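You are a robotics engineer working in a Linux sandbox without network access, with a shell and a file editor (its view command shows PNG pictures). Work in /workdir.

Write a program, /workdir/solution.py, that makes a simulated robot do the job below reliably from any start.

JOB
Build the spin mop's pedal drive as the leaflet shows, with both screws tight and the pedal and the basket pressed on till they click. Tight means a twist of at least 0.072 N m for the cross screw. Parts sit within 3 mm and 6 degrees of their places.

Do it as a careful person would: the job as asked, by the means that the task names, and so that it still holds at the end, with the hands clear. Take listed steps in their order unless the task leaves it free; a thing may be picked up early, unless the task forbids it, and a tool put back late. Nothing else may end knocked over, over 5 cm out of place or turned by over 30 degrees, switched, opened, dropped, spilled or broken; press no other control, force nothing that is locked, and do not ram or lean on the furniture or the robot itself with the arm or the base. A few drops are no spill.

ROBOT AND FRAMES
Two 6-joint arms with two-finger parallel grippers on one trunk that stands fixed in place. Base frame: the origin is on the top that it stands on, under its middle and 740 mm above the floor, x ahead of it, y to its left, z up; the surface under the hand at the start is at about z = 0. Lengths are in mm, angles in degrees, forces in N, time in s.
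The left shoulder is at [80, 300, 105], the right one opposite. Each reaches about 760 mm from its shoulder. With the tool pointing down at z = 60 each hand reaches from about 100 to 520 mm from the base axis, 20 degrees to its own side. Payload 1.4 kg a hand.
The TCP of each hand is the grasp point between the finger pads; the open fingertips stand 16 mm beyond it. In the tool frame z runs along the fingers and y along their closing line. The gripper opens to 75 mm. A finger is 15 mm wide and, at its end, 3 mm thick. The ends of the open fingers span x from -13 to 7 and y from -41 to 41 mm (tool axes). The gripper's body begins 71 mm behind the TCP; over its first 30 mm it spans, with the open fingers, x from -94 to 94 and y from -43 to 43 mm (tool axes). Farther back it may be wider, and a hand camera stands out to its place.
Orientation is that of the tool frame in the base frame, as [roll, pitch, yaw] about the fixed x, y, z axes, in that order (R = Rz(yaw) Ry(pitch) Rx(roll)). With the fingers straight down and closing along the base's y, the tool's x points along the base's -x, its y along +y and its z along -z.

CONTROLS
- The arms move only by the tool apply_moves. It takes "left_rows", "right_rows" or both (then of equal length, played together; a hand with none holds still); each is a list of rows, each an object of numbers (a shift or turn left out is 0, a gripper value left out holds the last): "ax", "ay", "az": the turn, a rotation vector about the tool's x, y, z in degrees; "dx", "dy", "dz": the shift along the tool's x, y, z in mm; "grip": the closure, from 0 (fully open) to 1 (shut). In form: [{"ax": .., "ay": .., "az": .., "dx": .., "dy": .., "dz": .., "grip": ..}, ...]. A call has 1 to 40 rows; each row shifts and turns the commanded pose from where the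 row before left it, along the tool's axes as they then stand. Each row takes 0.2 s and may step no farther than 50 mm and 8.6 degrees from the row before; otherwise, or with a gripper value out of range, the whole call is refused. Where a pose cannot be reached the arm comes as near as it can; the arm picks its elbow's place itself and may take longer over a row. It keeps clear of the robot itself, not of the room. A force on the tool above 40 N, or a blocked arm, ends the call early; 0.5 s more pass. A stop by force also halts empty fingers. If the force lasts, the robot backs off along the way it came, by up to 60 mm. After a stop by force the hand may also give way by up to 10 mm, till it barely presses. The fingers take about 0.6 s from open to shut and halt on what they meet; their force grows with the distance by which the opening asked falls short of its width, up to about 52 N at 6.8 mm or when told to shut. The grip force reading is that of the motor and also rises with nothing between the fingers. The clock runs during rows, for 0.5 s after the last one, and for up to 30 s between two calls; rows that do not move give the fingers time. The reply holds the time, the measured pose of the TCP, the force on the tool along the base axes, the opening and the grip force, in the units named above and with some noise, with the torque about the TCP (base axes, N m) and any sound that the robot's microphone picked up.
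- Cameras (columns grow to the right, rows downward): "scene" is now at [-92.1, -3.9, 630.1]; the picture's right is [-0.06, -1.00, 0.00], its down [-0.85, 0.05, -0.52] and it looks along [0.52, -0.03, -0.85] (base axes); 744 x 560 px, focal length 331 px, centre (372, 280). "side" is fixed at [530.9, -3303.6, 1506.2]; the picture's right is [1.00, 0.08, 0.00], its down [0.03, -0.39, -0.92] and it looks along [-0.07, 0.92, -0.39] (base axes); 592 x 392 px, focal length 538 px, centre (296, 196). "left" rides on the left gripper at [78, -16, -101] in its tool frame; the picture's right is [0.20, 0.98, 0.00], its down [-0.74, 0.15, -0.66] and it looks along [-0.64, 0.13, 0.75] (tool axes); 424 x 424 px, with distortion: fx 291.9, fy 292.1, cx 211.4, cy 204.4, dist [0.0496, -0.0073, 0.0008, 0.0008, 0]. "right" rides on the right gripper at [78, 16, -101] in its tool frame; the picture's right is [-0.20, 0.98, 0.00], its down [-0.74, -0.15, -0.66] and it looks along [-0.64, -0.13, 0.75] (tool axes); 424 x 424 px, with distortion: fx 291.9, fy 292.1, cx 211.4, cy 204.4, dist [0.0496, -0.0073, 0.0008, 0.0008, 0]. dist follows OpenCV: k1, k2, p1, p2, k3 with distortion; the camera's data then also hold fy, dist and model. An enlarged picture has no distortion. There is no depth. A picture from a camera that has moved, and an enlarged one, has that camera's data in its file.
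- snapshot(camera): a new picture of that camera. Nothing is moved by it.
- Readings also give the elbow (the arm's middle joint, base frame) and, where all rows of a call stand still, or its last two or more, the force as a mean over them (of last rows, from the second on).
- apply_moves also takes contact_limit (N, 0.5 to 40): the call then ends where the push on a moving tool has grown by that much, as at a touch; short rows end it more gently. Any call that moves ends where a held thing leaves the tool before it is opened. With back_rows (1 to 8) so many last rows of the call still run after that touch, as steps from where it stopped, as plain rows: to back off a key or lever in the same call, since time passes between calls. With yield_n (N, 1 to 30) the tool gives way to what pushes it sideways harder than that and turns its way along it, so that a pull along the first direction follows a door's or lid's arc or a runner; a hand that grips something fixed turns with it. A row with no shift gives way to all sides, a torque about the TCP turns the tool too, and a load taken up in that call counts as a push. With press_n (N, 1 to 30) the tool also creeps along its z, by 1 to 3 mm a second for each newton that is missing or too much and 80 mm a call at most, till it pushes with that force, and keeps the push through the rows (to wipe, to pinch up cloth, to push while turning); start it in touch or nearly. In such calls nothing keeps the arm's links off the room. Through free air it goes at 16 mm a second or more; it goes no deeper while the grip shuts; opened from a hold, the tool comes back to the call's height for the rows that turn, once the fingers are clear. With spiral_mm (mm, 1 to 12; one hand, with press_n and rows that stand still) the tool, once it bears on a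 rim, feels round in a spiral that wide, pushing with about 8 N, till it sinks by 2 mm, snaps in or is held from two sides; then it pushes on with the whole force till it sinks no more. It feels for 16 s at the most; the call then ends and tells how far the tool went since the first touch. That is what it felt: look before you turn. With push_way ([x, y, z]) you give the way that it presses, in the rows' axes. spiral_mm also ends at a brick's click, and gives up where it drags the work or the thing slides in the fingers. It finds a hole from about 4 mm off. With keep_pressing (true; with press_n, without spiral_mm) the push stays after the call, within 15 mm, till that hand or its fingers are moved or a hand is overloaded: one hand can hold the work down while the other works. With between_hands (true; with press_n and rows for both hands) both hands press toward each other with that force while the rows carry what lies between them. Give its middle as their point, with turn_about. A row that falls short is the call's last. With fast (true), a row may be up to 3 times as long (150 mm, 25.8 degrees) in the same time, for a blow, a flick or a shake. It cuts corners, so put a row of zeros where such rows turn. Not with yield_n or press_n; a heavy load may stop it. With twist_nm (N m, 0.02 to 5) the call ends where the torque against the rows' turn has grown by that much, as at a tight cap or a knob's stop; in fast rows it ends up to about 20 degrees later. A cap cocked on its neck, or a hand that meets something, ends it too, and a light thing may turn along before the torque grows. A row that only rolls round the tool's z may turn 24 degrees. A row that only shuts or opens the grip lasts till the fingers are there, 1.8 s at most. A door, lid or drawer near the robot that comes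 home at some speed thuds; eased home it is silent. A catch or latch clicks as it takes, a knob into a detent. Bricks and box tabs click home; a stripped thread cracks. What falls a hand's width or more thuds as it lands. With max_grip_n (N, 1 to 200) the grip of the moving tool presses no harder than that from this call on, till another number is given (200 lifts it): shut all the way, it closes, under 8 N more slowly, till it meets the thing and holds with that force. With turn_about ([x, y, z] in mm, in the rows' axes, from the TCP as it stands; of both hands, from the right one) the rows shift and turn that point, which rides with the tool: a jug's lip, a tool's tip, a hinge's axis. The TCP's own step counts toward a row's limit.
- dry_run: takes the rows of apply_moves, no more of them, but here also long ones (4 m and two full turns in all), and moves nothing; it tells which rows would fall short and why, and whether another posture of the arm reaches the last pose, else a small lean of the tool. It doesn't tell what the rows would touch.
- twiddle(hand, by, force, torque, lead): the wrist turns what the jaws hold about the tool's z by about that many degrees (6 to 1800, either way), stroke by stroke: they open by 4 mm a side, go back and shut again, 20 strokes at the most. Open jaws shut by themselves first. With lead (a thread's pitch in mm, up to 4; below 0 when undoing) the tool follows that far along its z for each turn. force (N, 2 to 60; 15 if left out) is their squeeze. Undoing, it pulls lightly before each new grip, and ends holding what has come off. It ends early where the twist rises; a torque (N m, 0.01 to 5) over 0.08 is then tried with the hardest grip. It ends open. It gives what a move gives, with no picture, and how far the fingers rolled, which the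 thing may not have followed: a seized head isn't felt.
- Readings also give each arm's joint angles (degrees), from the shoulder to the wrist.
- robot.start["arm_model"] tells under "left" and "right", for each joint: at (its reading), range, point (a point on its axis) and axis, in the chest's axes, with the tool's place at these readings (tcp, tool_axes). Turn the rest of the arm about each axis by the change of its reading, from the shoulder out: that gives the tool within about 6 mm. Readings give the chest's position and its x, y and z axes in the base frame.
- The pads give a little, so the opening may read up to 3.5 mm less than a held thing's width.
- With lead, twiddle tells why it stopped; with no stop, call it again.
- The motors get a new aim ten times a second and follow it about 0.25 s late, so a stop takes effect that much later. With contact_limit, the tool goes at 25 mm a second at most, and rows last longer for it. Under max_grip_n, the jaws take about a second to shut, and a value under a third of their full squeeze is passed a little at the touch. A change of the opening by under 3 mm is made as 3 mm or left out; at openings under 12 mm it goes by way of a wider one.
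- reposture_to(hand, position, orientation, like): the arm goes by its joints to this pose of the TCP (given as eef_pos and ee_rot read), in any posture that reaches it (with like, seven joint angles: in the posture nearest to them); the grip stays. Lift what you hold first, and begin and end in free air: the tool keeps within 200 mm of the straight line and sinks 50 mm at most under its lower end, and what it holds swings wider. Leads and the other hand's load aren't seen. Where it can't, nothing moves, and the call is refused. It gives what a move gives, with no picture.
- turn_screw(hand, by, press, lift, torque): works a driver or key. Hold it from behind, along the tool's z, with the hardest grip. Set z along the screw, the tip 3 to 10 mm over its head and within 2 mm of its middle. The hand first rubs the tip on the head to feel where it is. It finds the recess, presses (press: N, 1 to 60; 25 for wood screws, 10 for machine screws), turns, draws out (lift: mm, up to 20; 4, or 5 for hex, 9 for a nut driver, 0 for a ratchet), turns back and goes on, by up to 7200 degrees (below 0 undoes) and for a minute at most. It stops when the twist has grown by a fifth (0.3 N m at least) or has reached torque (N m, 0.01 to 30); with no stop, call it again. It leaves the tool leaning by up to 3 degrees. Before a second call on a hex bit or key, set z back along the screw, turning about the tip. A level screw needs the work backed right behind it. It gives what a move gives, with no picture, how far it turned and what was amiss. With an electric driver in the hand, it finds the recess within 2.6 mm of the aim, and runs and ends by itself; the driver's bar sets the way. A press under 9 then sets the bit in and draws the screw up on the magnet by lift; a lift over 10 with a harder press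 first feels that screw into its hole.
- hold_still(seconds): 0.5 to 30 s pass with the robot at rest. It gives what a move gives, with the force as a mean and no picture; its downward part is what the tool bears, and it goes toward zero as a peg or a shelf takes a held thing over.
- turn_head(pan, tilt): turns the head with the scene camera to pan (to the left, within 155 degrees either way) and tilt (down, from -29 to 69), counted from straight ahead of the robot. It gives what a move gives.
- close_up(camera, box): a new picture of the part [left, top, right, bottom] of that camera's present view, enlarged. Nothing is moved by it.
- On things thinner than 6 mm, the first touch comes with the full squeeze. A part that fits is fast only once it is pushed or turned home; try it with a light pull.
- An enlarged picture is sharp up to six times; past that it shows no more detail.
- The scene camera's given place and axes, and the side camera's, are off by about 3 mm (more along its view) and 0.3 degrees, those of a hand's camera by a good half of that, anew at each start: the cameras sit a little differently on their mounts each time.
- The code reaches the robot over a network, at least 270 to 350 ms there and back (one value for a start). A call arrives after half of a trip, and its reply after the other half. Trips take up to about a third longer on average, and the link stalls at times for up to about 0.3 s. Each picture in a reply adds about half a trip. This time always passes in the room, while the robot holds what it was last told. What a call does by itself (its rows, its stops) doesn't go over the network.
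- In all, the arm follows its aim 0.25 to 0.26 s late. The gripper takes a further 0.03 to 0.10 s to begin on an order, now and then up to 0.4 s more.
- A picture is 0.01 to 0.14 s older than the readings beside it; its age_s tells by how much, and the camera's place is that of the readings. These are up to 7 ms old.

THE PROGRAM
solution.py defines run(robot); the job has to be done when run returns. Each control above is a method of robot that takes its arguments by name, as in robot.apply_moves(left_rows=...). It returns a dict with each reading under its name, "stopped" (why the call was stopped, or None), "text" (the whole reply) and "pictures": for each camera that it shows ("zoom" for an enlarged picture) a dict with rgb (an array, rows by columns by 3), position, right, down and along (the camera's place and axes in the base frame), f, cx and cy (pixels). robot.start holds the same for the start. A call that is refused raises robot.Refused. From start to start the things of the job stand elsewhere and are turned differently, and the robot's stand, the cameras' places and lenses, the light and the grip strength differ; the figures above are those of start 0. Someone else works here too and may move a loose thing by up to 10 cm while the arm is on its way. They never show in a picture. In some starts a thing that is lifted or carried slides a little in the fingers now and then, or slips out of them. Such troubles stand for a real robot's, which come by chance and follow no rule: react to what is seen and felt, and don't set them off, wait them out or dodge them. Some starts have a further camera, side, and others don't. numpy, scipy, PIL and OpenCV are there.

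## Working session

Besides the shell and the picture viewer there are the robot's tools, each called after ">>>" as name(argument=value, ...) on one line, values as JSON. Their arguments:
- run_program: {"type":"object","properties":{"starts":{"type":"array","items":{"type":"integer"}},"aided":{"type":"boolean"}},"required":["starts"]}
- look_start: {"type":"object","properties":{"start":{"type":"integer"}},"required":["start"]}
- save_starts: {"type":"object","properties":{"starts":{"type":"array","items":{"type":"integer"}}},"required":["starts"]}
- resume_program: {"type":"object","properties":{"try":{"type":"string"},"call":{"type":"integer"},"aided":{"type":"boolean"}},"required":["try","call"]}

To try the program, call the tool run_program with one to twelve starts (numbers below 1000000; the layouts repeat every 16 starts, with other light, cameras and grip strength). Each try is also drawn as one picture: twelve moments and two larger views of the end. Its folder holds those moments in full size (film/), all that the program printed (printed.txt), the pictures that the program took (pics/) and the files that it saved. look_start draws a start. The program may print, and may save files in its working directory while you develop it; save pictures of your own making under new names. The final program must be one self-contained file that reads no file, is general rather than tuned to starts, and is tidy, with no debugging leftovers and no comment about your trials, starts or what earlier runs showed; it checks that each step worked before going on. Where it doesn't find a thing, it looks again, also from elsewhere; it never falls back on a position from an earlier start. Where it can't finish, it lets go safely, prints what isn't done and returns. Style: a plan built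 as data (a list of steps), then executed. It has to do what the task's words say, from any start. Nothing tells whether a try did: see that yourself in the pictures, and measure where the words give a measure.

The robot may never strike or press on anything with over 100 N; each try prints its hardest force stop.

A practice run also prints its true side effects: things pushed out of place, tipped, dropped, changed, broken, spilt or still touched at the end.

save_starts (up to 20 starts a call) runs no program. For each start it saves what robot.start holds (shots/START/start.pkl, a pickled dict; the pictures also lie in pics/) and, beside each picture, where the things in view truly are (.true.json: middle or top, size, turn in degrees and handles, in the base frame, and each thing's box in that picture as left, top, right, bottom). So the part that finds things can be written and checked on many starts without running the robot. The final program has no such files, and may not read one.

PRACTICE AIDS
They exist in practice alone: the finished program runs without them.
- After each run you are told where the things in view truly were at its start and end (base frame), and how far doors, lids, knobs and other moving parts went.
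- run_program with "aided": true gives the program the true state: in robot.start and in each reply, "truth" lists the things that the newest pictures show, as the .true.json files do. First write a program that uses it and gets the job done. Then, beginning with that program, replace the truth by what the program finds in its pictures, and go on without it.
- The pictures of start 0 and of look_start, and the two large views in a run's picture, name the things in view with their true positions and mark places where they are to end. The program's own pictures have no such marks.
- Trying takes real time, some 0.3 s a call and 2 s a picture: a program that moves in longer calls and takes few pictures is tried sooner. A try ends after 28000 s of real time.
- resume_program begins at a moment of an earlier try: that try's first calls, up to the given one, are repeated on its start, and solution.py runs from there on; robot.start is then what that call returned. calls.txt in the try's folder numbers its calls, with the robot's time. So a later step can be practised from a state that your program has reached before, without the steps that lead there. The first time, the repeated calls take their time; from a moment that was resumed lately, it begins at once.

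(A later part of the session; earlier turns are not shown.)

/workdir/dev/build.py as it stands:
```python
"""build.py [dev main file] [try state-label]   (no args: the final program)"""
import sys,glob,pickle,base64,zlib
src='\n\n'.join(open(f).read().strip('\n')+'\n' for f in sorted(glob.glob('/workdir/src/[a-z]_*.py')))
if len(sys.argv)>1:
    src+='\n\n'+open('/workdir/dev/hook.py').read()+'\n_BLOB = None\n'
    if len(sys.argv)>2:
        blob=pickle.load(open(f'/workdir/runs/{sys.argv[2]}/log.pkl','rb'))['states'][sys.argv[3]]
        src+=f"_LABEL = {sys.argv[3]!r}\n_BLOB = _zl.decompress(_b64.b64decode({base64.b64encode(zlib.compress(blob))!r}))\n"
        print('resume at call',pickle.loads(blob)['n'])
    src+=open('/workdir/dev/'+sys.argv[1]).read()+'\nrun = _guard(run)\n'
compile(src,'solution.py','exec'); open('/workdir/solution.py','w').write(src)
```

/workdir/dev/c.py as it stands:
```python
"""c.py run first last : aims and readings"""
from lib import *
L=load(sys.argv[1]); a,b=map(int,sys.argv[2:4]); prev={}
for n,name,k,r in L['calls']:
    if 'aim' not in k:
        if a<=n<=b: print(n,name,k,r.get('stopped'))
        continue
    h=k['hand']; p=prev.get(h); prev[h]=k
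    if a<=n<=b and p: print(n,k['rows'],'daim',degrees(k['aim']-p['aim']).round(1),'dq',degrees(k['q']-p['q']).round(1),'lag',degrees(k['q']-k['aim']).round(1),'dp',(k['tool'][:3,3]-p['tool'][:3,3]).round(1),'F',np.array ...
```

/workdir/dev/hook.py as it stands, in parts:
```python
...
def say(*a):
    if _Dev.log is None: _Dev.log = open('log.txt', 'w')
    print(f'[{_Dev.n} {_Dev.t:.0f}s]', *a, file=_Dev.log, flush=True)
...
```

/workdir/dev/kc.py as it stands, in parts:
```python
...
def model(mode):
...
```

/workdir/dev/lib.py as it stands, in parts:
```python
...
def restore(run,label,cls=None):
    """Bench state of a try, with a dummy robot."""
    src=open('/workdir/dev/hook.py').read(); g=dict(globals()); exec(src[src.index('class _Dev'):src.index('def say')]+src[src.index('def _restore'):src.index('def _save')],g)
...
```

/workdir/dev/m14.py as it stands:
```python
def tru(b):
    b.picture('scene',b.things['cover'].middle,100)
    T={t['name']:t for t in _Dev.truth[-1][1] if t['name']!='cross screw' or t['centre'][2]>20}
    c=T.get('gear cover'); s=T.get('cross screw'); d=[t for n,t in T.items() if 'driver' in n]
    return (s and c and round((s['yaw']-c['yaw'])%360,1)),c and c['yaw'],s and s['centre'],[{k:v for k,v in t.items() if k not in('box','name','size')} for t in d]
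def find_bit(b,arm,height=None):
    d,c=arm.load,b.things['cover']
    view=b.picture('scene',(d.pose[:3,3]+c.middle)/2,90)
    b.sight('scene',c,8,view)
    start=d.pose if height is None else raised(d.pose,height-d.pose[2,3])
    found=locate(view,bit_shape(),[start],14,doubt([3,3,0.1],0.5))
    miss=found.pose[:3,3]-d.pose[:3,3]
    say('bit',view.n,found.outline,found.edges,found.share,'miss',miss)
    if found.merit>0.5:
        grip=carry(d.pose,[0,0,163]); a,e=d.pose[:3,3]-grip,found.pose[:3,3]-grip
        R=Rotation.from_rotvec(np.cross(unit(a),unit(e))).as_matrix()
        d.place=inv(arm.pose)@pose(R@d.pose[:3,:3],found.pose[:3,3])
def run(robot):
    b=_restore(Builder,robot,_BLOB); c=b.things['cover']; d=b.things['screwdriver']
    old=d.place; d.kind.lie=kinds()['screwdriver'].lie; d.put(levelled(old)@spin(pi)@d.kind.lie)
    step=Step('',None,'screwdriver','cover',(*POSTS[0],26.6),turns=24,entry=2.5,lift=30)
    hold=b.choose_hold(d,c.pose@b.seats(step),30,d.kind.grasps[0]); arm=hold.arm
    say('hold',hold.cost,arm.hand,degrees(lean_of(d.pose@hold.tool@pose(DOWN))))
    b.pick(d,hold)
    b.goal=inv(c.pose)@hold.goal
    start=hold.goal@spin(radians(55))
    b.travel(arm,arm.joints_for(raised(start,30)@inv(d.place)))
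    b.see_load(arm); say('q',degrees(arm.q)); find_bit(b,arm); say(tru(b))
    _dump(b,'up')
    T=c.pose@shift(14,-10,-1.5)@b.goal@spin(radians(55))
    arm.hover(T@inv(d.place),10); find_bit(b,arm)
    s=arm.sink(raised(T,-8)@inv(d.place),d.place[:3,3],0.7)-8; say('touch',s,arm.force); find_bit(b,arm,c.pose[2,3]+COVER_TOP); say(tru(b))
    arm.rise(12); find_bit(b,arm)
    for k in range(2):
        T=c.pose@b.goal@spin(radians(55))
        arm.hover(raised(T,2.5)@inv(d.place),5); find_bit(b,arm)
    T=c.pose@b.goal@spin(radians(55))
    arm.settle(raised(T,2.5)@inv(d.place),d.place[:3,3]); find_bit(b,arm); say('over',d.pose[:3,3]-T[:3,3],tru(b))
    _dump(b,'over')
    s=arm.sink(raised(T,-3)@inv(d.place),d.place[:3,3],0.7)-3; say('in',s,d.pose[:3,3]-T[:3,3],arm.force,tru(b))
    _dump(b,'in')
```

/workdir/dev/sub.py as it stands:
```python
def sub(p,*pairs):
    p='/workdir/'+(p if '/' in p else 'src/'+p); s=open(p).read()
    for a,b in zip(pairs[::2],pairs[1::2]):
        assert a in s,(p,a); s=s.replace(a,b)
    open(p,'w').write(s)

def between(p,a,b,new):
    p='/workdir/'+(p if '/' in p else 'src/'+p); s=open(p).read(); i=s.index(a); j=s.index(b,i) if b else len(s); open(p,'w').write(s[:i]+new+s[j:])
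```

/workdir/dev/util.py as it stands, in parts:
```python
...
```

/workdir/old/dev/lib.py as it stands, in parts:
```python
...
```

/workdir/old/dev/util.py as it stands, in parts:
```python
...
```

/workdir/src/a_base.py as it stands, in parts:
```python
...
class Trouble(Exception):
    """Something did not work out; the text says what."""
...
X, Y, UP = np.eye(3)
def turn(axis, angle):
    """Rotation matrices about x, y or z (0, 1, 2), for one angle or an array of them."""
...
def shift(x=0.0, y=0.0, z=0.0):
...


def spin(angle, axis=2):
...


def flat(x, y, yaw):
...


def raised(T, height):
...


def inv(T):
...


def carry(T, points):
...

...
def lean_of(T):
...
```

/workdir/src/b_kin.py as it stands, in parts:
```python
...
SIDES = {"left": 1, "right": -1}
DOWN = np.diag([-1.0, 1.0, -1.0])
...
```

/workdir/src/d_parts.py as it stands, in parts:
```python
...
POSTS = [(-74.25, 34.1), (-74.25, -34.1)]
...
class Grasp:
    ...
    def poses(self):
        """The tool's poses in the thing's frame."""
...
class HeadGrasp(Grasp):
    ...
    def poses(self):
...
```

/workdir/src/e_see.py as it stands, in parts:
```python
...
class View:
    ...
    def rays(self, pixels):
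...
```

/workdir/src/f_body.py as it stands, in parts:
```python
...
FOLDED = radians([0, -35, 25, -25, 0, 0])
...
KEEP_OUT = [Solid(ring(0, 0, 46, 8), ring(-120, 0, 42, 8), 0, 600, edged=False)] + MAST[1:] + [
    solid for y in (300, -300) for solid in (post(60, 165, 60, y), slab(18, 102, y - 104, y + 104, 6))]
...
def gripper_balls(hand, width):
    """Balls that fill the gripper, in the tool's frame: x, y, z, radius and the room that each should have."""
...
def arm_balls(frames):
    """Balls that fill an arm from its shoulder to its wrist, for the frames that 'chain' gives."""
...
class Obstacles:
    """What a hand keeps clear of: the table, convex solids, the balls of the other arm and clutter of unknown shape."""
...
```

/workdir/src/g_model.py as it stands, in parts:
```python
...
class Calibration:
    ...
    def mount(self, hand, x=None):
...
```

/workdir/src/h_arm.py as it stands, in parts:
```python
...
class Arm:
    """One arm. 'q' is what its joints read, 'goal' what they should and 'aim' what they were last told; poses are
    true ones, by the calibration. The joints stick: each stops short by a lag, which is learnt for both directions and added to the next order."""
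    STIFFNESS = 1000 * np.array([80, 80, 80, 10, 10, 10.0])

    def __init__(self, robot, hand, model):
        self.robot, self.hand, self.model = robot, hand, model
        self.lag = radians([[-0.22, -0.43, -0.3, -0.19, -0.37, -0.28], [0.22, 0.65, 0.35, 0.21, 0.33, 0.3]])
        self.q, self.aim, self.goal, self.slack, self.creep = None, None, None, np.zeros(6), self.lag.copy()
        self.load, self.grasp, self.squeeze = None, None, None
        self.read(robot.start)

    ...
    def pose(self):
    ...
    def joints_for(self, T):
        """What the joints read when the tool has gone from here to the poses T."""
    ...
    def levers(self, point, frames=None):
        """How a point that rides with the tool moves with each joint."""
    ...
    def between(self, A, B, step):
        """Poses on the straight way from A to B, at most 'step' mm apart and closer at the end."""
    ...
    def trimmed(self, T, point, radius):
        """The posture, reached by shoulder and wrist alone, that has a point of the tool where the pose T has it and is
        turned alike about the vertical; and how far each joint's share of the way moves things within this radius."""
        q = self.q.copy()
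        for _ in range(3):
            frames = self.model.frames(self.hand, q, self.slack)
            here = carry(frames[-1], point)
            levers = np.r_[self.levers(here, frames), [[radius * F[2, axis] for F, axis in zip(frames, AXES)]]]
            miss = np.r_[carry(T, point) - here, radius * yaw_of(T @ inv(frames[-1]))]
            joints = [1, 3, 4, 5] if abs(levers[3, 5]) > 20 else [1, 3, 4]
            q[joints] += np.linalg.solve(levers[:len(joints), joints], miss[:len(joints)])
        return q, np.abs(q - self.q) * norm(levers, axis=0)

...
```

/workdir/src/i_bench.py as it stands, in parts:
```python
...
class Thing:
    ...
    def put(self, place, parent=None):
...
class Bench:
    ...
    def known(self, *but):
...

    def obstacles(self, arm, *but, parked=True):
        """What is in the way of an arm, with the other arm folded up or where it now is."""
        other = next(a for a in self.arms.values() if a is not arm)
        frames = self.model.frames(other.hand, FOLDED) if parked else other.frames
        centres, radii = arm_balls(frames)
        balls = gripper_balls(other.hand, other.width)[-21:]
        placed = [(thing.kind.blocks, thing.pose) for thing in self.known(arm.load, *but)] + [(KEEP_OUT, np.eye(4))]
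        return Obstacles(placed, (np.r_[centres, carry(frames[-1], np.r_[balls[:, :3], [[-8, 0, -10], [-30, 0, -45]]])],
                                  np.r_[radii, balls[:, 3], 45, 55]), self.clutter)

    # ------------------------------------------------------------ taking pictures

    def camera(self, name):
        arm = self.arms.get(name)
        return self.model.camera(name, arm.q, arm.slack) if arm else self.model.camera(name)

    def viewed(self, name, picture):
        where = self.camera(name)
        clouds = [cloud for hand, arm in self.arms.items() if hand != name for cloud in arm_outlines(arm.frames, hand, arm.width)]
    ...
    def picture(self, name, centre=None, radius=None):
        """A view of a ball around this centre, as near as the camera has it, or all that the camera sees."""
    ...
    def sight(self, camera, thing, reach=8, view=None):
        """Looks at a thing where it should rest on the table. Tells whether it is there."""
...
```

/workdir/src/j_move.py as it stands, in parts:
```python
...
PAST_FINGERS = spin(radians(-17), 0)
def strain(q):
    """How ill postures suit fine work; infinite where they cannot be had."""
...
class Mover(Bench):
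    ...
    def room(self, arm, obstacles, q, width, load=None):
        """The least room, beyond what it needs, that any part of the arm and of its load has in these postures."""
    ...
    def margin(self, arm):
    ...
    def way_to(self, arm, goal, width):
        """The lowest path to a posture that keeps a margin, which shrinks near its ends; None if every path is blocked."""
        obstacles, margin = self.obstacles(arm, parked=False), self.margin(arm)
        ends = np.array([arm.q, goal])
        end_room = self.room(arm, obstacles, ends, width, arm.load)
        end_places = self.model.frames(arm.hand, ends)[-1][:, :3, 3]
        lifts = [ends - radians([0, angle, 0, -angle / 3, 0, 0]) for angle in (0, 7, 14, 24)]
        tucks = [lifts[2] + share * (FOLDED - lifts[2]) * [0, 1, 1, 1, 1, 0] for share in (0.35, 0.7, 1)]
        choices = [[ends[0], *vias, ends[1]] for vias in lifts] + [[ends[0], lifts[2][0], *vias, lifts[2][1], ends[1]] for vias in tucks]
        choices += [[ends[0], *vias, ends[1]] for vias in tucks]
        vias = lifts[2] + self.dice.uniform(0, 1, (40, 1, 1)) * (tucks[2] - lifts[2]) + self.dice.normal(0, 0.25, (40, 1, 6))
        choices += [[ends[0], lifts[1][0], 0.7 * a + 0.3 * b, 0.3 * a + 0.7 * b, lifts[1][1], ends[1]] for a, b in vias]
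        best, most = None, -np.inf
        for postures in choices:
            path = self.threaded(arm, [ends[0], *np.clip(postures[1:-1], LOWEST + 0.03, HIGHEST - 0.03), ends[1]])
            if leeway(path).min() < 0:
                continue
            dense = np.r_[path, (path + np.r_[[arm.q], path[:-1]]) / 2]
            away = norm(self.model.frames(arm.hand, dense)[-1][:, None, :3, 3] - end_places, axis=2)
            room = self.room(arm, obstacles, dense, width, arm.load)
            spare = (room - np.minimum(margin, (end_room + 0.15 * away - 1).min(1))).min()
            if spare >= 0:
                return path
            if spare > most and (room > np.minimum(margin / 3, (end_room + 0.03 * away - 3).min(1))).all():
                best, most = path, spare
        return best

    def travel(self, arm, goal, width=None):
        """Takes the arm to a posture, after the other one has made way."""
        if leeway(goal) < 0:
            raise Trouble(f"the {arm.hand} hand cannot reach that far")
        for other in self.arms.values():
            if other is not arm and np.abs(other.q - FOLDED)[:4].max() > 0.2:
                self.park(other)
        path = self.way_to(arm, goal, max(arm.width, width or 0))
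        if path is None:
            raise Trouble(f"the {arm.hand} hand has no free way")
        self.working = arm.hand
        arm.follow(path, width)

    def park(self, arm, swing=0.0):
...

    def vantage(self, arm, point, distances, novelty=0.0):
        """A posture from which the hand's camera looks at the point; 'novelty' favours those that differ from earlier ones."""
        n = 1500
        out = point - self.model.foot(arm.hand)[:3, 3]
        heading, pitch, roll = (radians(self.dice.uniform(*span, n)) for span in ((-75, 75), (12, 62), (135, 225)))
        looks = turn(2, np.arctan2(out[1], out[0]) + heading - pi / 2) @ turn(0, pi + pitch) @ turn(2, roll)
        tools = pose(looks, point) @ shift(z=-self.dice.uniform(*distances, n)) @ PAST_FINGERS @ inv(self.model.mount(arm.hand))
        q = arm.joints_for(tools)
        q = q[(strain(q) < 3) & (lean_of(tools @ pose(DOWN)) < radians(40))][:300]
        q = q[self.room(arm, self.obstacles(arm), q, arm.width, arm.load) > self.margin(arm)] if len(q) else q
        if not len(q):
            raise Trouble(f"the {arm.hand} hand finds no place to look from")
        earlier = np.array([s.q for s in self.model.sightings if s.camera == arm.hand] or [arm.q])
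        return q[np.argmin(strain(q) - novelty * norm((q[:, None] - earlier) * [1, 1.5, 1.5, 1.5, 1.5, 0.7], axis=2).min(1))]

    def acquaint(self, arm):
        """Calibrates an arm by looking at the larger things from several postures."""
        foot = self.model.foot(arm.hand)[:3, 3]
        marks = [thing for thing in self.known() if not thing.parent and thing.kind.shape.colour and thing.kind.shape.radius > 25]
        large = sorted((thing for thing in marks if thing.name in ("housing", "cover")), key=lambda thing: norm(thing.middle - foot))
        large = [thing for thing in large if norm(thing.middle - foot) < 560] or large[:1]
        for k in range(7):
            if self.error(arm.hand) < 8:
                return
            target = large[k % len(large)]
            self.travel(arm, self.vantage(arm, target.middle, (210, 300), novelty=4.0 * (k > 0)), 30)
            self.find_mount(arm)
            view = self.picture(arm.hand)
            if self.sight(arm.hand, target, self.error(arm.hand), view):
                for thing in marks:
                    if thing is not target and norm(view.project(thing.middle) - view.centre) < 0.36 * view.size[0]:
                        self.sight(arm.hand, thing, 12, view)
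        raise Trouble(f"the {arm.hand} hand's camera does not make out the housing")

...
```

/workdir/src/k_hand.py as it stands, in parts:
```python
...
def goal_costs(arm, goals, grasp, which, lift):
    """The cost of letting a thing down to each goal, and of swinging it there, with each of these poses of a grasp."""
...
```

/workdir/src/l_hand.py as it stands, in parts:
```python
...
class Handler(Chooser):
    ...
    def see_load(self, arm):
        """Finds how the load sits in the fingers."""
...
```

```bash
cd /workdir; sed -E 's/([0-9]\.[0-9]{2})[0-9]+/\1/g; s/  +/ /g' runs/036_start16/log.txt | cut -c1-330
```

```text
[665 0s] hold 10.16 left 7.99
[668 1099s] fit left screwdriver 0.83/0.78 sh0.60 d [ 3.2 -4.7 18.7] r [-5.9 8.1 3.1]
[670 1103s] fit left screwdriver 0.86/0.79 sh0.83 d [-2.2 2.4 -3.5] r [ 0.2 0.6 -1.2]
[682 1130s] settled after 12
[689 1138s] pick short -0.81 miss [-5.16 -0.01 0.25]
[690 1139s] closed 31.2
[692 1141s] fit left screwdriver (held) 0.81/0.77 sh0.61 d [ 0. 0.9 -0.2] r [-3.5 -0.8 -0.4]
[694 1147s] fit left screwdriver (held) 0.82/0.87 sh0.64 d [ 0.2 -0.2 -1.7] r [-3.3 1.1 -1.1]
[694 1147s] q [-83.63 12.66 -3.05 -62.67 60.75 37.59]
[695 1147s] bit 695 0.0 0.0 0.0 miss [0. 0. 0.]
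[696 1147s] (267.0, 66.0, [253.0, -130.0, 34.0], [{'centre': [246.0, -128.0, 169.0], 'yaw': 149.0, 'tilt': 85, 'foot_top_z': [66.0, 272.0], 'handles': [[251.0, -131.0, 226.0]]}])
[696 1147s] === STATE up
[700 1154s] bit 700 0.0 0.0 0.0 miss [0. 0. 0.]
[703 1157s] touch 0.07 [-0.5 -1.3 3. ]
[704 1157s] bit 704 0.0 0.0 0.0 miss [0. 0. 0.18]
[705 1157s] (267.0, 66.0, [253.0, -130.0, 34.0], [{'centre': [265.0, -115.0, 141.0], 'yaw': 140.0, 'tilt': 85, 'foot_top_z': [38.0, 245.0], 'handles': [[269.0, -118.0, 198.0]]}])
[708 1161s] bit 708 0.0 0.0 0.0 miss [0. 0. 0.]
[711 1165s] bit 711 0.0 0.0 0.0 miss [0. 0. 0.]
[714 1168s] bit 714 0.0 0.0 0.0 miss [0. 0. 0.]
[728 1200s] settled after 13
[729 1200s] bit 729 0.0 0.0 0.0 miss [0. 0. 0.]
[730 1200s] over [ 2.54 -1.37 -0.88] (268.0, 66.0, [254.0, -131.0, 34.0], [{'centre': [246.0, -136.0, 142.0], 'yaw': 90.0, 'tilt': 86, 'foot_top_z': [38.0, 246.0], 'handles': [[247.0, -142.0, 198.0]]}])
[730 1200s] === STATE over
[734 1204s] in -0.90 [ 2.57 -1.65 -0.9 ] [ 0.2 -1.2 4.4] (268.0, 66.0, [254.0, -131.0, 34.0], [{'centre': [246.0, -136.0, 142.0], 'yaw': 89.0, 'tilt': 86, 'foot_top_z': [38.0, 246.0], 'handles': [[247.0, -142.0, 198.0]]}])
[734 1204s] === STATE in
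[734 1204s] cpu 1.91
```

View /workdir/runs/036_start16/film.png

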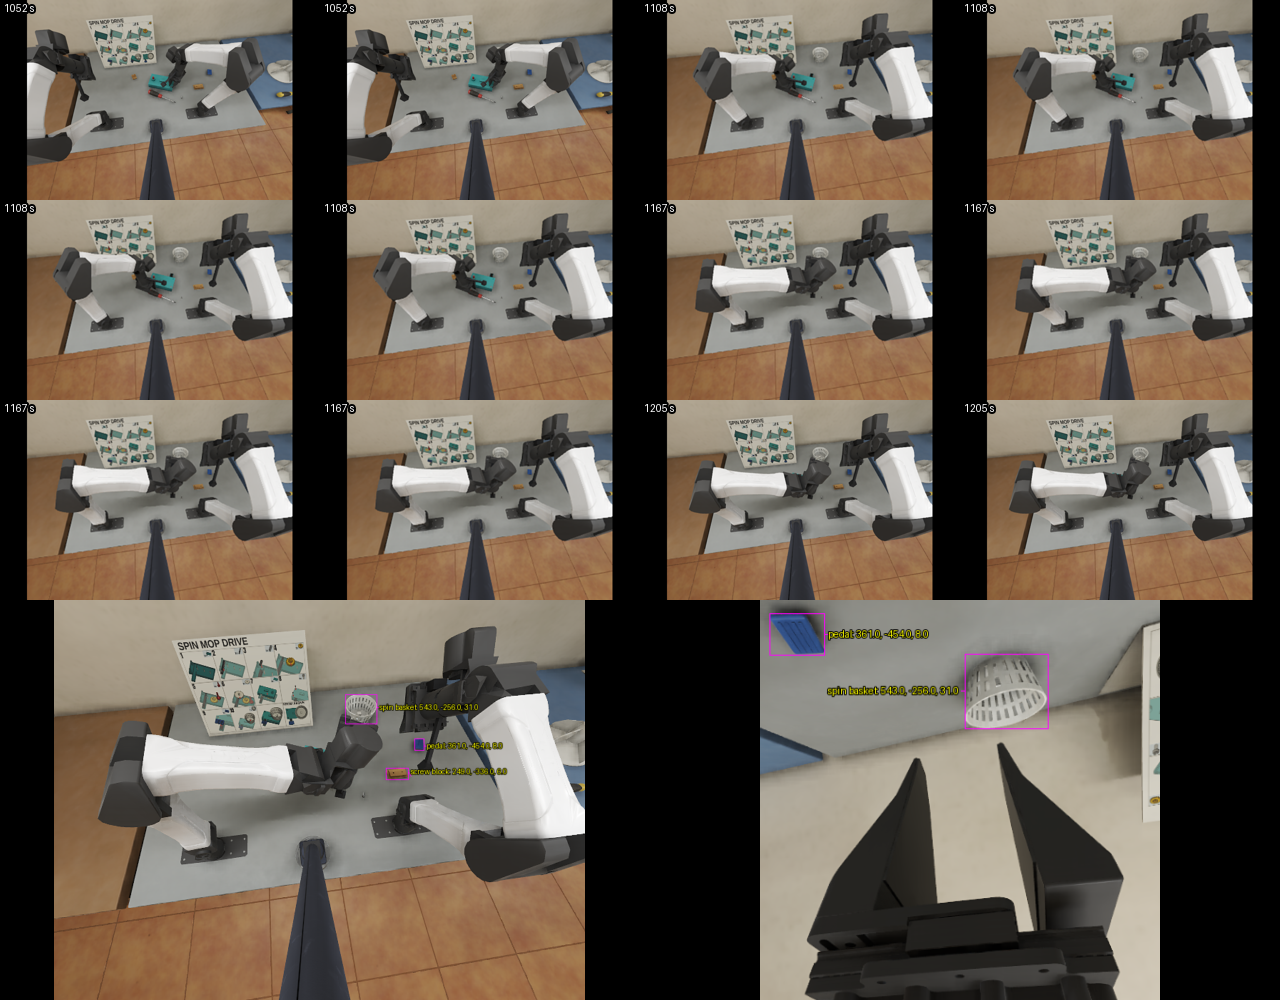

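```bash
cd /workdir; cat > /tmp/e.py <<'EOF'
import sys; sys.path.insert(0,'/workdir/dev')
from sub import *
sub('h_arm.py',
'''        self.load, self.grasp, self.squeeze = None, None, None
''','''        self.load, self.grasp, self.squeeze, self.station = None, None, None, None
''',
'''            joints = [1, 3, 4, 5] if abs(levers[3, 5]) > 20 else [1, 3, 4]
''','''            joints = [1, 3, 4, 5] if abs(levers[3, 5]) > 20 else max([1, 3, 4], [1, 3, 5], key=lambda j: abs(np.linalg.det(levers[:3, j])))
''',
'''is learnt for both directions and added to the next order."""''',
'''is learnt for both directions and added to the next order.
    'station' holds the postures in which it works while the other arm moves; without one it is folded up for that."""''')
between('i_bench.py','    def obstacles(','    # ------------------------------------------------------------ taking pictures','''    def other(self, arm):
        return next(other for other in self.arms.values() if other is not arm)

    def obstacles(self, arm, *but, planned=True):
        """What is in the way of an arm, with the other arm where it is planned to be or where it now is."""
        other = self.other(arm)
        frames = self.model.frames(other.hand, other.q[None] if not planned else FOLDED[None] if other.station is None else other.station)
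        centres, radii = arm_balls(frames)
        balls = gripper_balls(other.hand, other.width)[-21:]
        centres = np.concatenate([centres, carry(frames[-1], np.r_[balls[:, :3], [[-8, 0, -10], [-30, 0, -45]]])], 1)
        placed = [(thing.kind.blocks, thing.pose) for thing in self.known(arm.load, *but)] + [(KEEP_OUT, np.eye(4))]
        return Obstacles(placed, (np.concatenate(centres), np.tile(np.r_[radii, balls[:, 3], 45, 55], len(centres))), self.clutter)

''')
sub('j_move.py','parked=False','planned=False',
'''        for other in self.arms.values():
            if other is not arm and np.abs(other.q - FOLDED)[:4].max() > 0.2:
                self.park(other)
''','''        other = self.other(arm)
        if other.station is None and np.abs(other.q - FOLDED)[:4].max() > 0.2:
            self.park(other)
''',
'''        q = q[self.room(arm, self.obstacles(arm), q, arm.width, arm.load) > self.margin(arm)] if len(q) else q
''','''        obstacles = self.obstacles(arm)
        q = q[self.room(arm, obstacles, q, arm.width, arm.load) > self.margin(arm)] if len(q) else q
''',
'''        return q[np.argmin(strain(q) - novelty * norm((q[:, None] - earlier) * [1, 1.5, 1.5, 1.5, 1.5, 0.7], axis=2).min(1))]
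''','''        rays = self.model.camera(arm.hand, q)[:, :3, 3] - point
        hidden = obstacles.room(point + rays[:, None] * np.linspace(0.25, 1, 16)[:, None], 0).min(1) < 3
        fresh = norm((q[:, None] - earlier) * [1, 1.5, 1.5, 1.5, 1.5, 0.7], axis=2).min(1)
        return q[np.argmin(strain(q) - novelty * fresh + 20 * hidden + norm(rays, axis=1) / 100)]
''')
sub('dev/m14.py',
"view=b.picture('scene',(d.pose[:3,3]+c.middle)/2,90)\n    b.sight('scene',c,8,view)",
"cam=b.other(arm).hand; b.sight(cam,c,8); view=b.picture(cam,d.pose[:3,3]+8*UP,30)",
"    b.see_load(arm); say('q'","""    arm.station=arm.joints_for(np.concatenate([raised(hold.goal,h)@spin(radians(np.linspace(55,-55,6)))@inv(d.place) for h in (0,30)]))
    w=b.other(arm); b.travel(w,b.vantage(w,(hold.goal[:3,3]+c.middle)/2,(220,450)),0); w.station=w.q[None]
    b.see_load(arm); say('q'""",
"b.picture('scene',b.things['cover'].middle,100)","b.picture(b.other(b.things['screwdriver'].parent).hand)")
EOF
python /tmp/e.py; python dev/build.py m14.py 035_start16 snug
```

```text
resume at call 665
```

>>> resume_program(try="035_start16", call=665, aided=true)

```text
start 16: the program ran to its end; ended at 1131 s after 21 calls; force stops 0; side effects: wj md driver is still touched; picture: runs/037_start16/film.png
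truly, at the start (base frame, mm): gear housing middle [406.0, -62.0, 18.0], turned -104.0 degrees; toothed bar middle [83.0, 128.0, 10.0], turned 140.0 degrees; return spring middle [401.0, 127.0, 12.0], turned 106.0 degrees; yellow gear middle [336.0, -227.0, 15.0], turned -73.0 degrees; red spindle middle [394.0, -335.0, 32.0], turned -108.0 degrees; white gear middle [275.0, 192.0, 15.0], turned 54.0 degrees; gear cover middle [410.0, 322.0, 19.0], turned 103.0 degrees; spin basket middle [543.0, -256.0, 31.0], turned 88.0 degrees; pedal middle [361.0, -454.0, 8.0], turned -17.0 degrees; screw block middle [249.0, -336.0, 6.0], turned -90.0 degrees; spring rest middle [401.0, 126.0, 5.0], turned -74.0 degrees; leaflet middle [615.0, 150.0, 133.0], turned -90.0 degrees; cross screwdriver middle [200.0, -60.0, 15.0], turned -121.0 degrees
truly, at the end (base frame, mm): gear housing middle [341.0, -89.0, 18.0], turned 65.0 degrees; gear cover middle [314.0, -76.0, 32.0], turned 66.0 degrees; spin basket middle [543.0, -256.0, 31.0], turned 88.0 degrees; pedal middle [361.0, -454.0, 8.0], turned -17.0 degrees; cross screwdriver middle [246.0, -130.0, 172.0], turned 159.0 degrees; screw block middle [249.0, -336.0, 6.0], turned -90.0 degrees; spring rest middle [401.0, 127.0, 5.0], turned -74.0 degrees
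<run_path>.Trouble: the right hand finds no place to look from
```

```bash
cd /workdir; sed -E 's/([0-9]\.[0-9]{2})[0-9]+/\1/g; s/  +/ /g' runs/037_start16/log.txt | cut -c1-260
```

```text
[665 0s] hold 10.16 left 7.99
[668 1099s] fit left screwdriver 0.86/0.81 sh0.64 d [ 3.3 -4.7 19.9] r [-6.5 8.7 3.2]
[670 1103s] fit left screwdriver 0.88/0.82 sh0.81 d [-2.6 1.9 -3.1] r [-0.3 0.8 -1.3]
[675 1114s] settled after 5
[682 1122s] pick short 0.02 miss [-2.67 0.47 -0.16]
[683 1124s] closed 32.7
[685 1126s] fit left screwdriver (held) 0.85/0.80 sh0.71 d [-0.2 -1.4 0. ] r [-4.5 -0.8 -2.3]
[686 1131s] Traceback (most recent call last):
 File "solution.py", line 2195, in run
 try: f(_Spy(robot))
 ~^^^^^^^^^^^^^
 File "solution.py", line 2230, in run
 w=b.other(arm); b.travel(w,b.vantage(w,(hold.goal[:3,3]+c.middle)/2,(220,450)),0); w.station=w.q[None]
 ~~~~~~~~~^^^^^^^^^^^^^^^^^^^^^^^^^^^^^^^^^^^^^^^^^^
 File "solution.py", line 1552, in vantage
 raise Trouble(f"the {arm.hand} hand finds no place to look from")
<run_path>.Trouble: the right hand finds no place to look from

[686 1131s] cpu 1.01
```

```bash
cd /workdir/dev; cat > t33.py <<'EOF'
from lib import *
say=print
b=restore('036_start16','up'); c=b.things['cover']; d=b.things['screwdriver']
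g=d.kind.grasps[0]
rng=np.random.default_rng(0)
def watch(w,point,n=20000):
    heading,pitch,roll=(radians(rng.uniform(*s,n)) for s in ((-180,180),(25,75),(0,360)))
    looks=turn(2,heading)@turn(0,pi+pitch)@turn(2,roll); D=rng.uniform(180,500,n)
    tools=pose(looks,point)@shift(z=-D)@PAST_FINGERS@inv(b.model.mount(w.hand))
    q=w.joints_for(tools); ok=strain(q)<4
    ob=b.obstacles(w); ok[ok]=b.room(w,ob,q[ok],0)>16
    rays=b.model.camera(w.hand,q[ok])[:,:3,3]-point
    ok[ok]=ob.room(point+rays[:,None]*np.linspace(.25,1,16)[:,None],0).min(1)>3 if ok.any() else []
    k=np.flatnonzero(ok); k=k[np.argsort(D[k]/100+strain(q[k]))][:1]
    return ok.sum(),D[k].round(),degrees(pitch[k]).round(),degrees(roll[k]).round(),degrees(q[k]).round(),degrees(lean_of(tools[k]@pose(DOWN))).round()
for hand in SIDES:
  arm=b.arms[hand]; w=b.other(arm)
  for x,y in product((200,280,380),(-300,-130,0)):
    c.put(flat(x,y,1.15)@shift(-POSTS[0][0],-POSTS[0][1])@c.kind.lie); d.put(None)
    goals=c.pose@shift(*POSTS[0],26.6)@spin(np.arange(24)*pi/12)
    cs=goal_costs(arm,goals,g,[1],30)[:,0]; k=cs.argmin()
    if not np.isfinite(cs[k]): print(hand,x,y,'no'); continue
    arm.station=arm.joints_for(np.concatenate([raised(goals[k],h)@spin(radians(np.linspace(55,-55,6)))@g.poses[1] for h in (0,30)]))
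    print(hand,x,y,cs[k].round(),*watch(w,goals[k][:3,3]))
EOF
python t33.py
```

```text
left 200 -300 no
left 200 -130 7.0 41 [185.] [33.] [287.] [[  2.   7.  34. -20.  43.  -7.]] [46.]
left 200 0 11.0 291 [182.] [31.] [283.] [[ 31.  -4.  43. -57.  38. -61.]] [43.]
left 280 -300 no
left 280 -130 7.0 133 [182.] [61.] [241.] [[  1. -14.  51. -58.  46.  -7.]] [52.]
left 280 0 9.0 328 [181.] [51.] [262.] [[ 27.  -5.  50. -82.  34. -55.]] [52.]
left 380 -300 no
left 380 -130 7.0 261 [195.] [53.] [249.] [[ -1.  11.  23. -47.  46.  -9.]] [49.]
left 380 0 7.0 298 [192.] [68.] [233.] [[ 23.   7.  35. -82.  35. -21.]] [55.]
right 200 -300 no
right 200 -130 no
right 200 0 10.0 241 [191.] [52.] [117.] [[-36. -11.  42. -59. -40.  22.]] [45.]
right 280 -300 no
right 280 -130 13.0 513 [182.] [68.] [120.] [[ -51.    4.   44. -108.  -19.   52.]] [58.]
right 280 0 8.0 291 [181.] [65.] [130.] [[-31. -12.  49. -82. -35.  23.]] [52.]
right 380 -300 10.0 458 [266.] [73.] [106.] [[ -57.   24.   27. -121.  -10.   70.]] [68.]
right 380 -130 8.0 411 [199.] [46.] [107.] [[-34.  43. -29. -36. -42.  25.]] [44.]
right 380 0 7.0 277 [187.] [73.] [137.] [[-20.   8.  31. -79. -47.  -0.]] [57.]
```

```bash
cd /workdir; cat > /tmp/e.py <<'EOF'
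import sys; sys.path.insert(0,'/workdir/dev')
from sub import *
between('j_move.py','    def vantage(','    def acquaint(','''    def vantage(self, arm, point, distances, novelty=0.0, slants=(12, 62)):
        """A posture from which the hand's camera looks at the point, so many degrees off the vertical;
        'novelty' favours those that differ from earlier ones."""
        n = 12000
        heading, slant, roll = (radians(self.dice.uniform(*span, n)) for span in ((0, 360), slants, (70, 290)))
        looks, far = turn(2, heading) @ turn(0, pi + slant) @ turn(2, roll), self.dice.uniform(*distances, n)
        tools = pose(looks, point) @ shift(z=-far) @ PAST_FINGERS @ inv(self.model.mount(arm.hand))
        q, obstacles = arm.joints_for(tools), self.obstacles(arm)
        earlier = np.array([s.q for s in self.model.sightings if s.camera == arm.hand] or [arm.q])[-12:]
        fresh = norm((q[:, None] - earlier) * [1, 1.5, 1.5, 1.5, 1.5, 0.7], axis=2).min(1)
        costs = strain(q) - novelty * np.fmin(fresh, 1.8) + far / 100 + 15 * np.maximum(lean_of(tools @ pose(DOWN)) - radians(35), 0)
        hidden = []
        for some in np.array_split(q[np.argsort(costs)[:np.isfinite(costs).sum()]], 20):
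            for posture in some[self.room(arm, obstacles, some, arm.width, arm.load) > self.margin(arm)] if len(some) else ():
                ray = np.linspace(point, self.model.camera(arm.hand, posture)[:3, 3], 20)[5:]
                if obstacles.room(ray, 0).min() > 3:
                    return posture
                hidden.append(posture)
        if not hidden:
            raise Trouble(f"the {arm.hand} hand finds no place to look from")
        return hidden[0]

''')
sub('dev/m14.py',"(220,450)),0)","(200,450),slants=(35,60)),0)")
EOF
python /tmp/e.py; grep -n "flaw\|class Shape" -A3 src/c_shape.py | head -30; python dev/build.py m14.py 035_start16 snug
```

```text
86:class Shape:
87-    """A thing as a union of convex solids, with points spread along its edges; 'grain' is their spacing."""
88-
89-    def __init__(self, solids, colour, grain, lines=()):
resume at call 665
```

>>> resume_program(try="035_start16", call=665, aided=true)

```text
start 16: the program ran to its end; ended at 1209 s after 74 calls; force stops 0; side effects: wj md driver is still touched; picture: runs/038_start16/film.png
truly, at the start (base frame, mm): gear housing middle [406.0, -62.0, 18.0], turned -104.0 degrees; toothed bar middle [83.0, 128.0, 10.0], turned 140.0 degrees; return spring middle [401.0, 127.0, 12.0], turned 106.0 degrees; yellow gear middle [336.0, -227.0, 15.0], turned -73.0 degrees; red spindle middle [394.0, -335.0, 32.0], turned -108.0 degrees; white gear middle [275.0, 192.0, 15.0], turned 54.0 degrees; gear cover middle [410.0, 322.0, 19.0], turned 103.0 degrees; spin basket middle [543.0, -256.0, 31.0], turned 88.0 degrees; pedal middle [361.0, -454.0, 8.0], turned -17.0 degrees; screw block middle [249.0, -336.0, 6.0], turned -90.0 degrees; spring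 rest middle [401.0, 126.0, 5.0], turned -74.0 degrees; leaflet middle [615.0, 150.0, 133.0], turned -90.0 degrees; cross screwdriver middle [200.0, -60.0, 15.0], turned -121.0 degrees
truly, at the end (base frame, mm): gear housing middle [343.0, -90.0, 18.0], turned 67.0 degrees; toothed bar middle [337.0, -141.0, 15.0], turned 67.0 degrees; red spindle middle [338.0, -22.0, 37.0], turned -48.0 degrees; gear cover middle [316.0, -78.0, 32.0], turned 67.0 degrees; cross screw middle [181.0, -196.0, 3.0], turned -71.0 degrees; cross screw middle [256.0, -133.0, 34.0], turned -25.0 degrees; spin basket middle [543.0, -256.0, 31.0], turned 88.0 degrees; pedal middle [361.0, -454.0, 8.0], turned -17.0 degrees; cross screwdriver middle [248.0, -133.0, 145.0], turned 80.0 degrees; screw block middle [249.0, -336.0, 6.0], turned -90.0 degrees; spring rest middle [401.0, 127.0, 5.0], turned -74.0 degrees
```

```bash
cd /workdir; sed -E 's/([0-9]\.[0-9]{2})[0-9]+/\1/g; s/  +/ /g' runs/038_start16/log.txt | cut -c1-230; sed -n 86,110p src/c_shape.py
```

```text
[665 0s] hold 10.16 left 7.99
[668 1099s] fit left screwdriver 0.90/0.85 sh0.63 d [ 3. -5.4 19.5] r [-5.9 7.8 3.2]
[670 1103s] fit left screwdriver 0.85/0.79 sh0.78 d [-2.9 3.1 -4.4] r [-0.1 0.8 -0.9]
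[680 1126s] settled after 10
[687 1133s] pick short -0.23 miss [-4.67 -0.46 0.05]
[688 1135s] closed 32.3
[690 1137s] fit left screwdriver (held) 0.87/0.83 sh0.69 d [-1.2 0.3 0.1] r [-5.1 -0.9 -1.1]
[693 1146s] fit left screwdriver (held) 0.82/0.82 sh0.68 d [ 0.2 -0.2 -1.6] r [-1.4 0.9 -0.4]
[693 1146s] q [-83.65 11.35 0.57 -68.36 60.77 33.37]
[694 1146s] fit right cover 0.84/0.90 sh0.91 d [ 7.1 -2.5 1. ] r [ 0.2 -0.2 -3.7]
[695 1146s] bit 695 0.38 0.47 1.0 miss [-0.17 2.42 0. ]
[696 1146s] (267.0, 66.0, [253.0, -130.0, 34.0], [{'centre': [247.0, -127.0, 170.0], 'yaw': 148.0, 'tilt': 84, 'foot_top_z': [66.0, 273.0], 'handles': [[253.0, -130.0, 226.0]]}])
[696 1146s] === STATE up
[699 1152s] fit right cover 0.84/0.85 sh0.94 d [-0.2 -0.2 0.2] r [ 0. -0.1 0. ]
[700 1152s] bit 700 0.4 0.47 1.0 miss [-1.42 1.22 -0.01]
[704 1158s] touch -0.64 [-0.9 0.1 4.3]
[705 1158s] fit right cover 0.82/0.85 sh0.93 d [-0.1 -0. 0. ] r [ 0. -0. 0.]
[706 1158s] bit 706 0.43 0.46 1.0 miss [-1.73 0.26 0.94]
[707 1158s] (267.0, 66.0, [253.0, -130.0, 34.0], [{'centre': [271.0, -115.0, 141.0], 'yaw': 143.0, 'tilt': 85, 'foot_top_z': [38.0, 245.0], 'handles': [[275.0, -118.0, 198.0]]}])
[710 1162s] fit right cover 0.86/0.87 sh0.93 d [-0. -0.1 0.1] r [ 0. -0.1 -0. ]
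[711 1162s] bit 711 0.35 0.46 1.0 miss [-1.35 2.12 -0.01]
[714 1167s] fit right cover 0.84/0.89 sh0.93 d [-0. -0. -0.1] r [-0.1 -0. 0. ]
[715 1167s] bit 715 0.41 0.48 1.0 miss [-1.72 1.85 -0.01]
[718 1171s] fit right cover 0.85/0.89 sh0.93 d [-0. -0.1 0.1] r [ 0. -0. -0.]
[719 1171s] bit 719 0.42 0.51 1.0 miss [-1.77 1.51 -0.01]
[733 1204s] settled after 13
[734 1204s] fit right cover 0.85/0.86 sh0.93 d [ 2. -1.3 0. ] r [ 0.1 -0.1 1.2]
[735 1204s] bit 735 0.54 0.5 1.0 miss [-3.38 -1.2 0. ]
[736 1204s] over [-0.73 -3.41 1.52] (268.0, 67.0, [256.0, -133.0, 34.0], [{'centre': [247.0, -133.0, 145.0], 'yaw': 81.0, 'tilt': 88, 'foot_top_z': [41.0, 248.0], 'handles': [[247.0, -138.0, 201.0]]}])
[736 1204s] === STATE over
[739 1208s] in 1.62 [-0.08 -3.89 1.63] [0.8 1.1 2.3] (268.0, 67.0, [256.0, -133.0, 34.0], [{'centre': [248.0, -133.0, 145.0], 'yaw': 80.0, 'tilt': 88, 'foot_top_z': [41.0, 248.0], 'handles': [[247.0, -138.0, 201.0]]}])
[739 1208s] === STATE in
[739 1208s] cpu 4.62
class Shape:
    """A thing as a union of convex solids, with points spread along its edges; 'grain' is their spacing."""

    def __init__(self, solids, colour, grain, lines=()):
        self.solids, self.colour, self.grain, self.lines = solids, colour, grain, list(lines)
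        self.corners = np.concatenate([s.corners for s in solids] + [line[:2] for line in lines])
        self.centre = (self.corners.min(0) + self.corners.max(0)) / 2
        self.radius = norm(self.corners - self.centre, axis=1).max()
        self.centres, self.radii = np.reshape([s.centre for s in solids], (-1, 3)), np.array([s.radius for s in solids])

    def spread(self, edges):
        rows = []
        for a, b, n1, n2, kind in edges:
            n = max(1, round(norm(b - a) / self.grain))
            rows.append(np.c_[a + np.outer((np.arange(n) + 0.5) / n, b - a), np.tile(np.r_[unit(b - a), n1, n2, kind], (n, 1))])
        return np.concatenate(rows + [np.zeros((0, 13))])

    @cached_property
    def marks(self):
        """Of each edge point: its place, its tangent, the normals of its two faces and its kind."""
        rows = self.spread([edge for solid in self.solids for edge in solid.edges])
        n1, n2 = rows[:, 6:9], rows[:, 9:12]
        buried = np.zeros(len(rows), bool)
        for way, solid in product((n1 - 0.5 * n2, n2 - 0.5 * n1, n1 + n2), self.solids):
            buried |= solid.contains(rows[:, :3] + 0.05 * way)
```

```bash
cd /workdir/dev; python v.py 038_start16 r696 r705 r706 r719 r735 668; python c.py 038_start16 719 734
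```

```text
720 7 daim [-0.4  0.3  2.1 -2.2 -1.5 -1.3] dq [-0.1  0.   1.5 -2.4 -1.4 -0.9] lag [ 0.  -0.2  1.8 -1.5 -0.4 -1.3] dp [-1.6 -3.1 -5.9] F [ 0. -2. -1.] w 32.3
721 7 daim [-0.1  0.   1.5 -1.7 -0.3 -0.9] dq [-0.  -0.   1.2 -2.6 -0.1 -1.3] lag [ 0.1 -0.2  1.5 -2.3 -0.2 -1.6] dp [ 0.6 -1.1 -1.9] F [-1. -3.  2.] w 32.3
722 7 daim [-0.  -0.   1.2 -2.2 -0.9 -1.3] dq [-0.2 -0.1  0.5 -1.3 -0.1 -0.7] lag [-0.1 -0.2  0.8 -1.5  0.6 -1.1] dp [-0.4 -0.9  0. ] F [ 0. -1.  1.] w 32.3
723 7 daim [-0.2 -0.1  0.5 -0.3 -0.4 -0.7] dq [ 0.  -0.1  0.6 -1.5 -0.2 -1.1] lag [ 0.1 -0.2  0.9 -2.6  0.8 -1.4] dp [ 0.2 -0.8 -0.2] F [ 0. -4.  2.] w 32.3
724 7 daim [ 0.  -0.1  0.6 -0.9 -0.8 -1.1] dq [-0.2 -0.3  0.8 -1.3 -0.5 -1.2] lag [-0.1 -0.5  1.1 -3.1  1.1 -1.5] dp [-1.8 -0.7 -0.2] F [ 0.  2. -1.] w 32.3
725 7 daim [-0.2 -0.3  0.8 -1.2 -0.5 -1.2] dq [-0.1 -0.   0.5 -1.3 -0.4 -1.3] lag [ 0.1 -0.2  0.8 -3.2  1.1 -1.6] dp [-0.6 -1.3 -0.2] F [ 0. -3.  2.] w 32.3
726 7 daim [-0.1 -0.   0.5 -0.9 -0.9 -1.3] dq [-0.  -0.2  0.6 -1.2 -0.8 -1.3] lag [ 0.1 -0.3  0.8 -3.6  1.2 -1.7] dp [-0.9 -1.5 -0. ] F [ 0. -3.  2.] w 32.3
727 7 daim [-0.  -0.2  0.6 -0.9 -1.  -1.3] dq [-0.1 -0.4  0.7 -1.  -0.8 -1.1] lag [ 0.1 -0.5  1.  -3.8  1.4 -1.4] dp [-1.4 -0.5 -0.1] F [ 0. -3.  3.] w 32.3
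728 7 daim [-0.1 -0.4  0.7 -1.  -0.8 -1.1] dq [ 0.  -0.4  0.7 -1.1 -1.  -1.2] lag [ 0.2 -0.5  1.  -3.9  1.1 -1.6] dp [-1.3 -0.7 -0.1] F [ 1. -2.  2.] w 32.3
729 7 daim [ 0.  -0.4  0.7 -1.  -0.9 -1.2] dq [-0.1 -0.2  0.4 -0.7 -0.6 -0.8] lag [ 0.1 -0.4  0.7 -3.6  1.5 -1.2] dp [-1.  -0.5 -0.1] F [ 0. -3.  3.] w 32.3
730 7 daim [-0.1 -0.2  0.4 -0.6 -0.7 -0.8] dq [ 0.  -0.2  0.4 -0.7 -0.9 -1.1] lag [ 0.1 -0.4  0.7 -3.7  1.2 -1.4] dp [-1.1 -1.1  0.1] F [ 2. -3.  3.] w 32.3
731 7 daim [ 0.  -0.2  0.4 -0.5 -0.8 -1.1] dq [ 0.  -0.2  0.4 -0.5 -0.8 -1. ] lag [ 0.1 -0.4  0.6 -3.7  1.2 -1.3] dp [-1.1 -0.6 -0.3] F [-1. -4.  3.] w 32.3
732 7 daim [ 0.  -0.2  0.4 -0.5 -0.7 -1. ] dq [ 0.  -0.2  0.5 -0.8 -1.  -1.2] lag [ 0.1 -0.4  0.7 -4.   1.  -1.5] dp [-1.3 -1.1 -0. ] F [ 0. -2.  4.] w 32.3
733 7 daim [ 0.  -0.2  0.5 -0.6 -0.9 -1.2] dq [-0.  -0.2  0.5 -0.8 -0.7 -0.9] lag [ 0.1 -0.4  0.8 -4.2  1.2 -1.3] dp [-0.8 -0.5 -0.2] F [-0. -2.  1.] w 32.3
```

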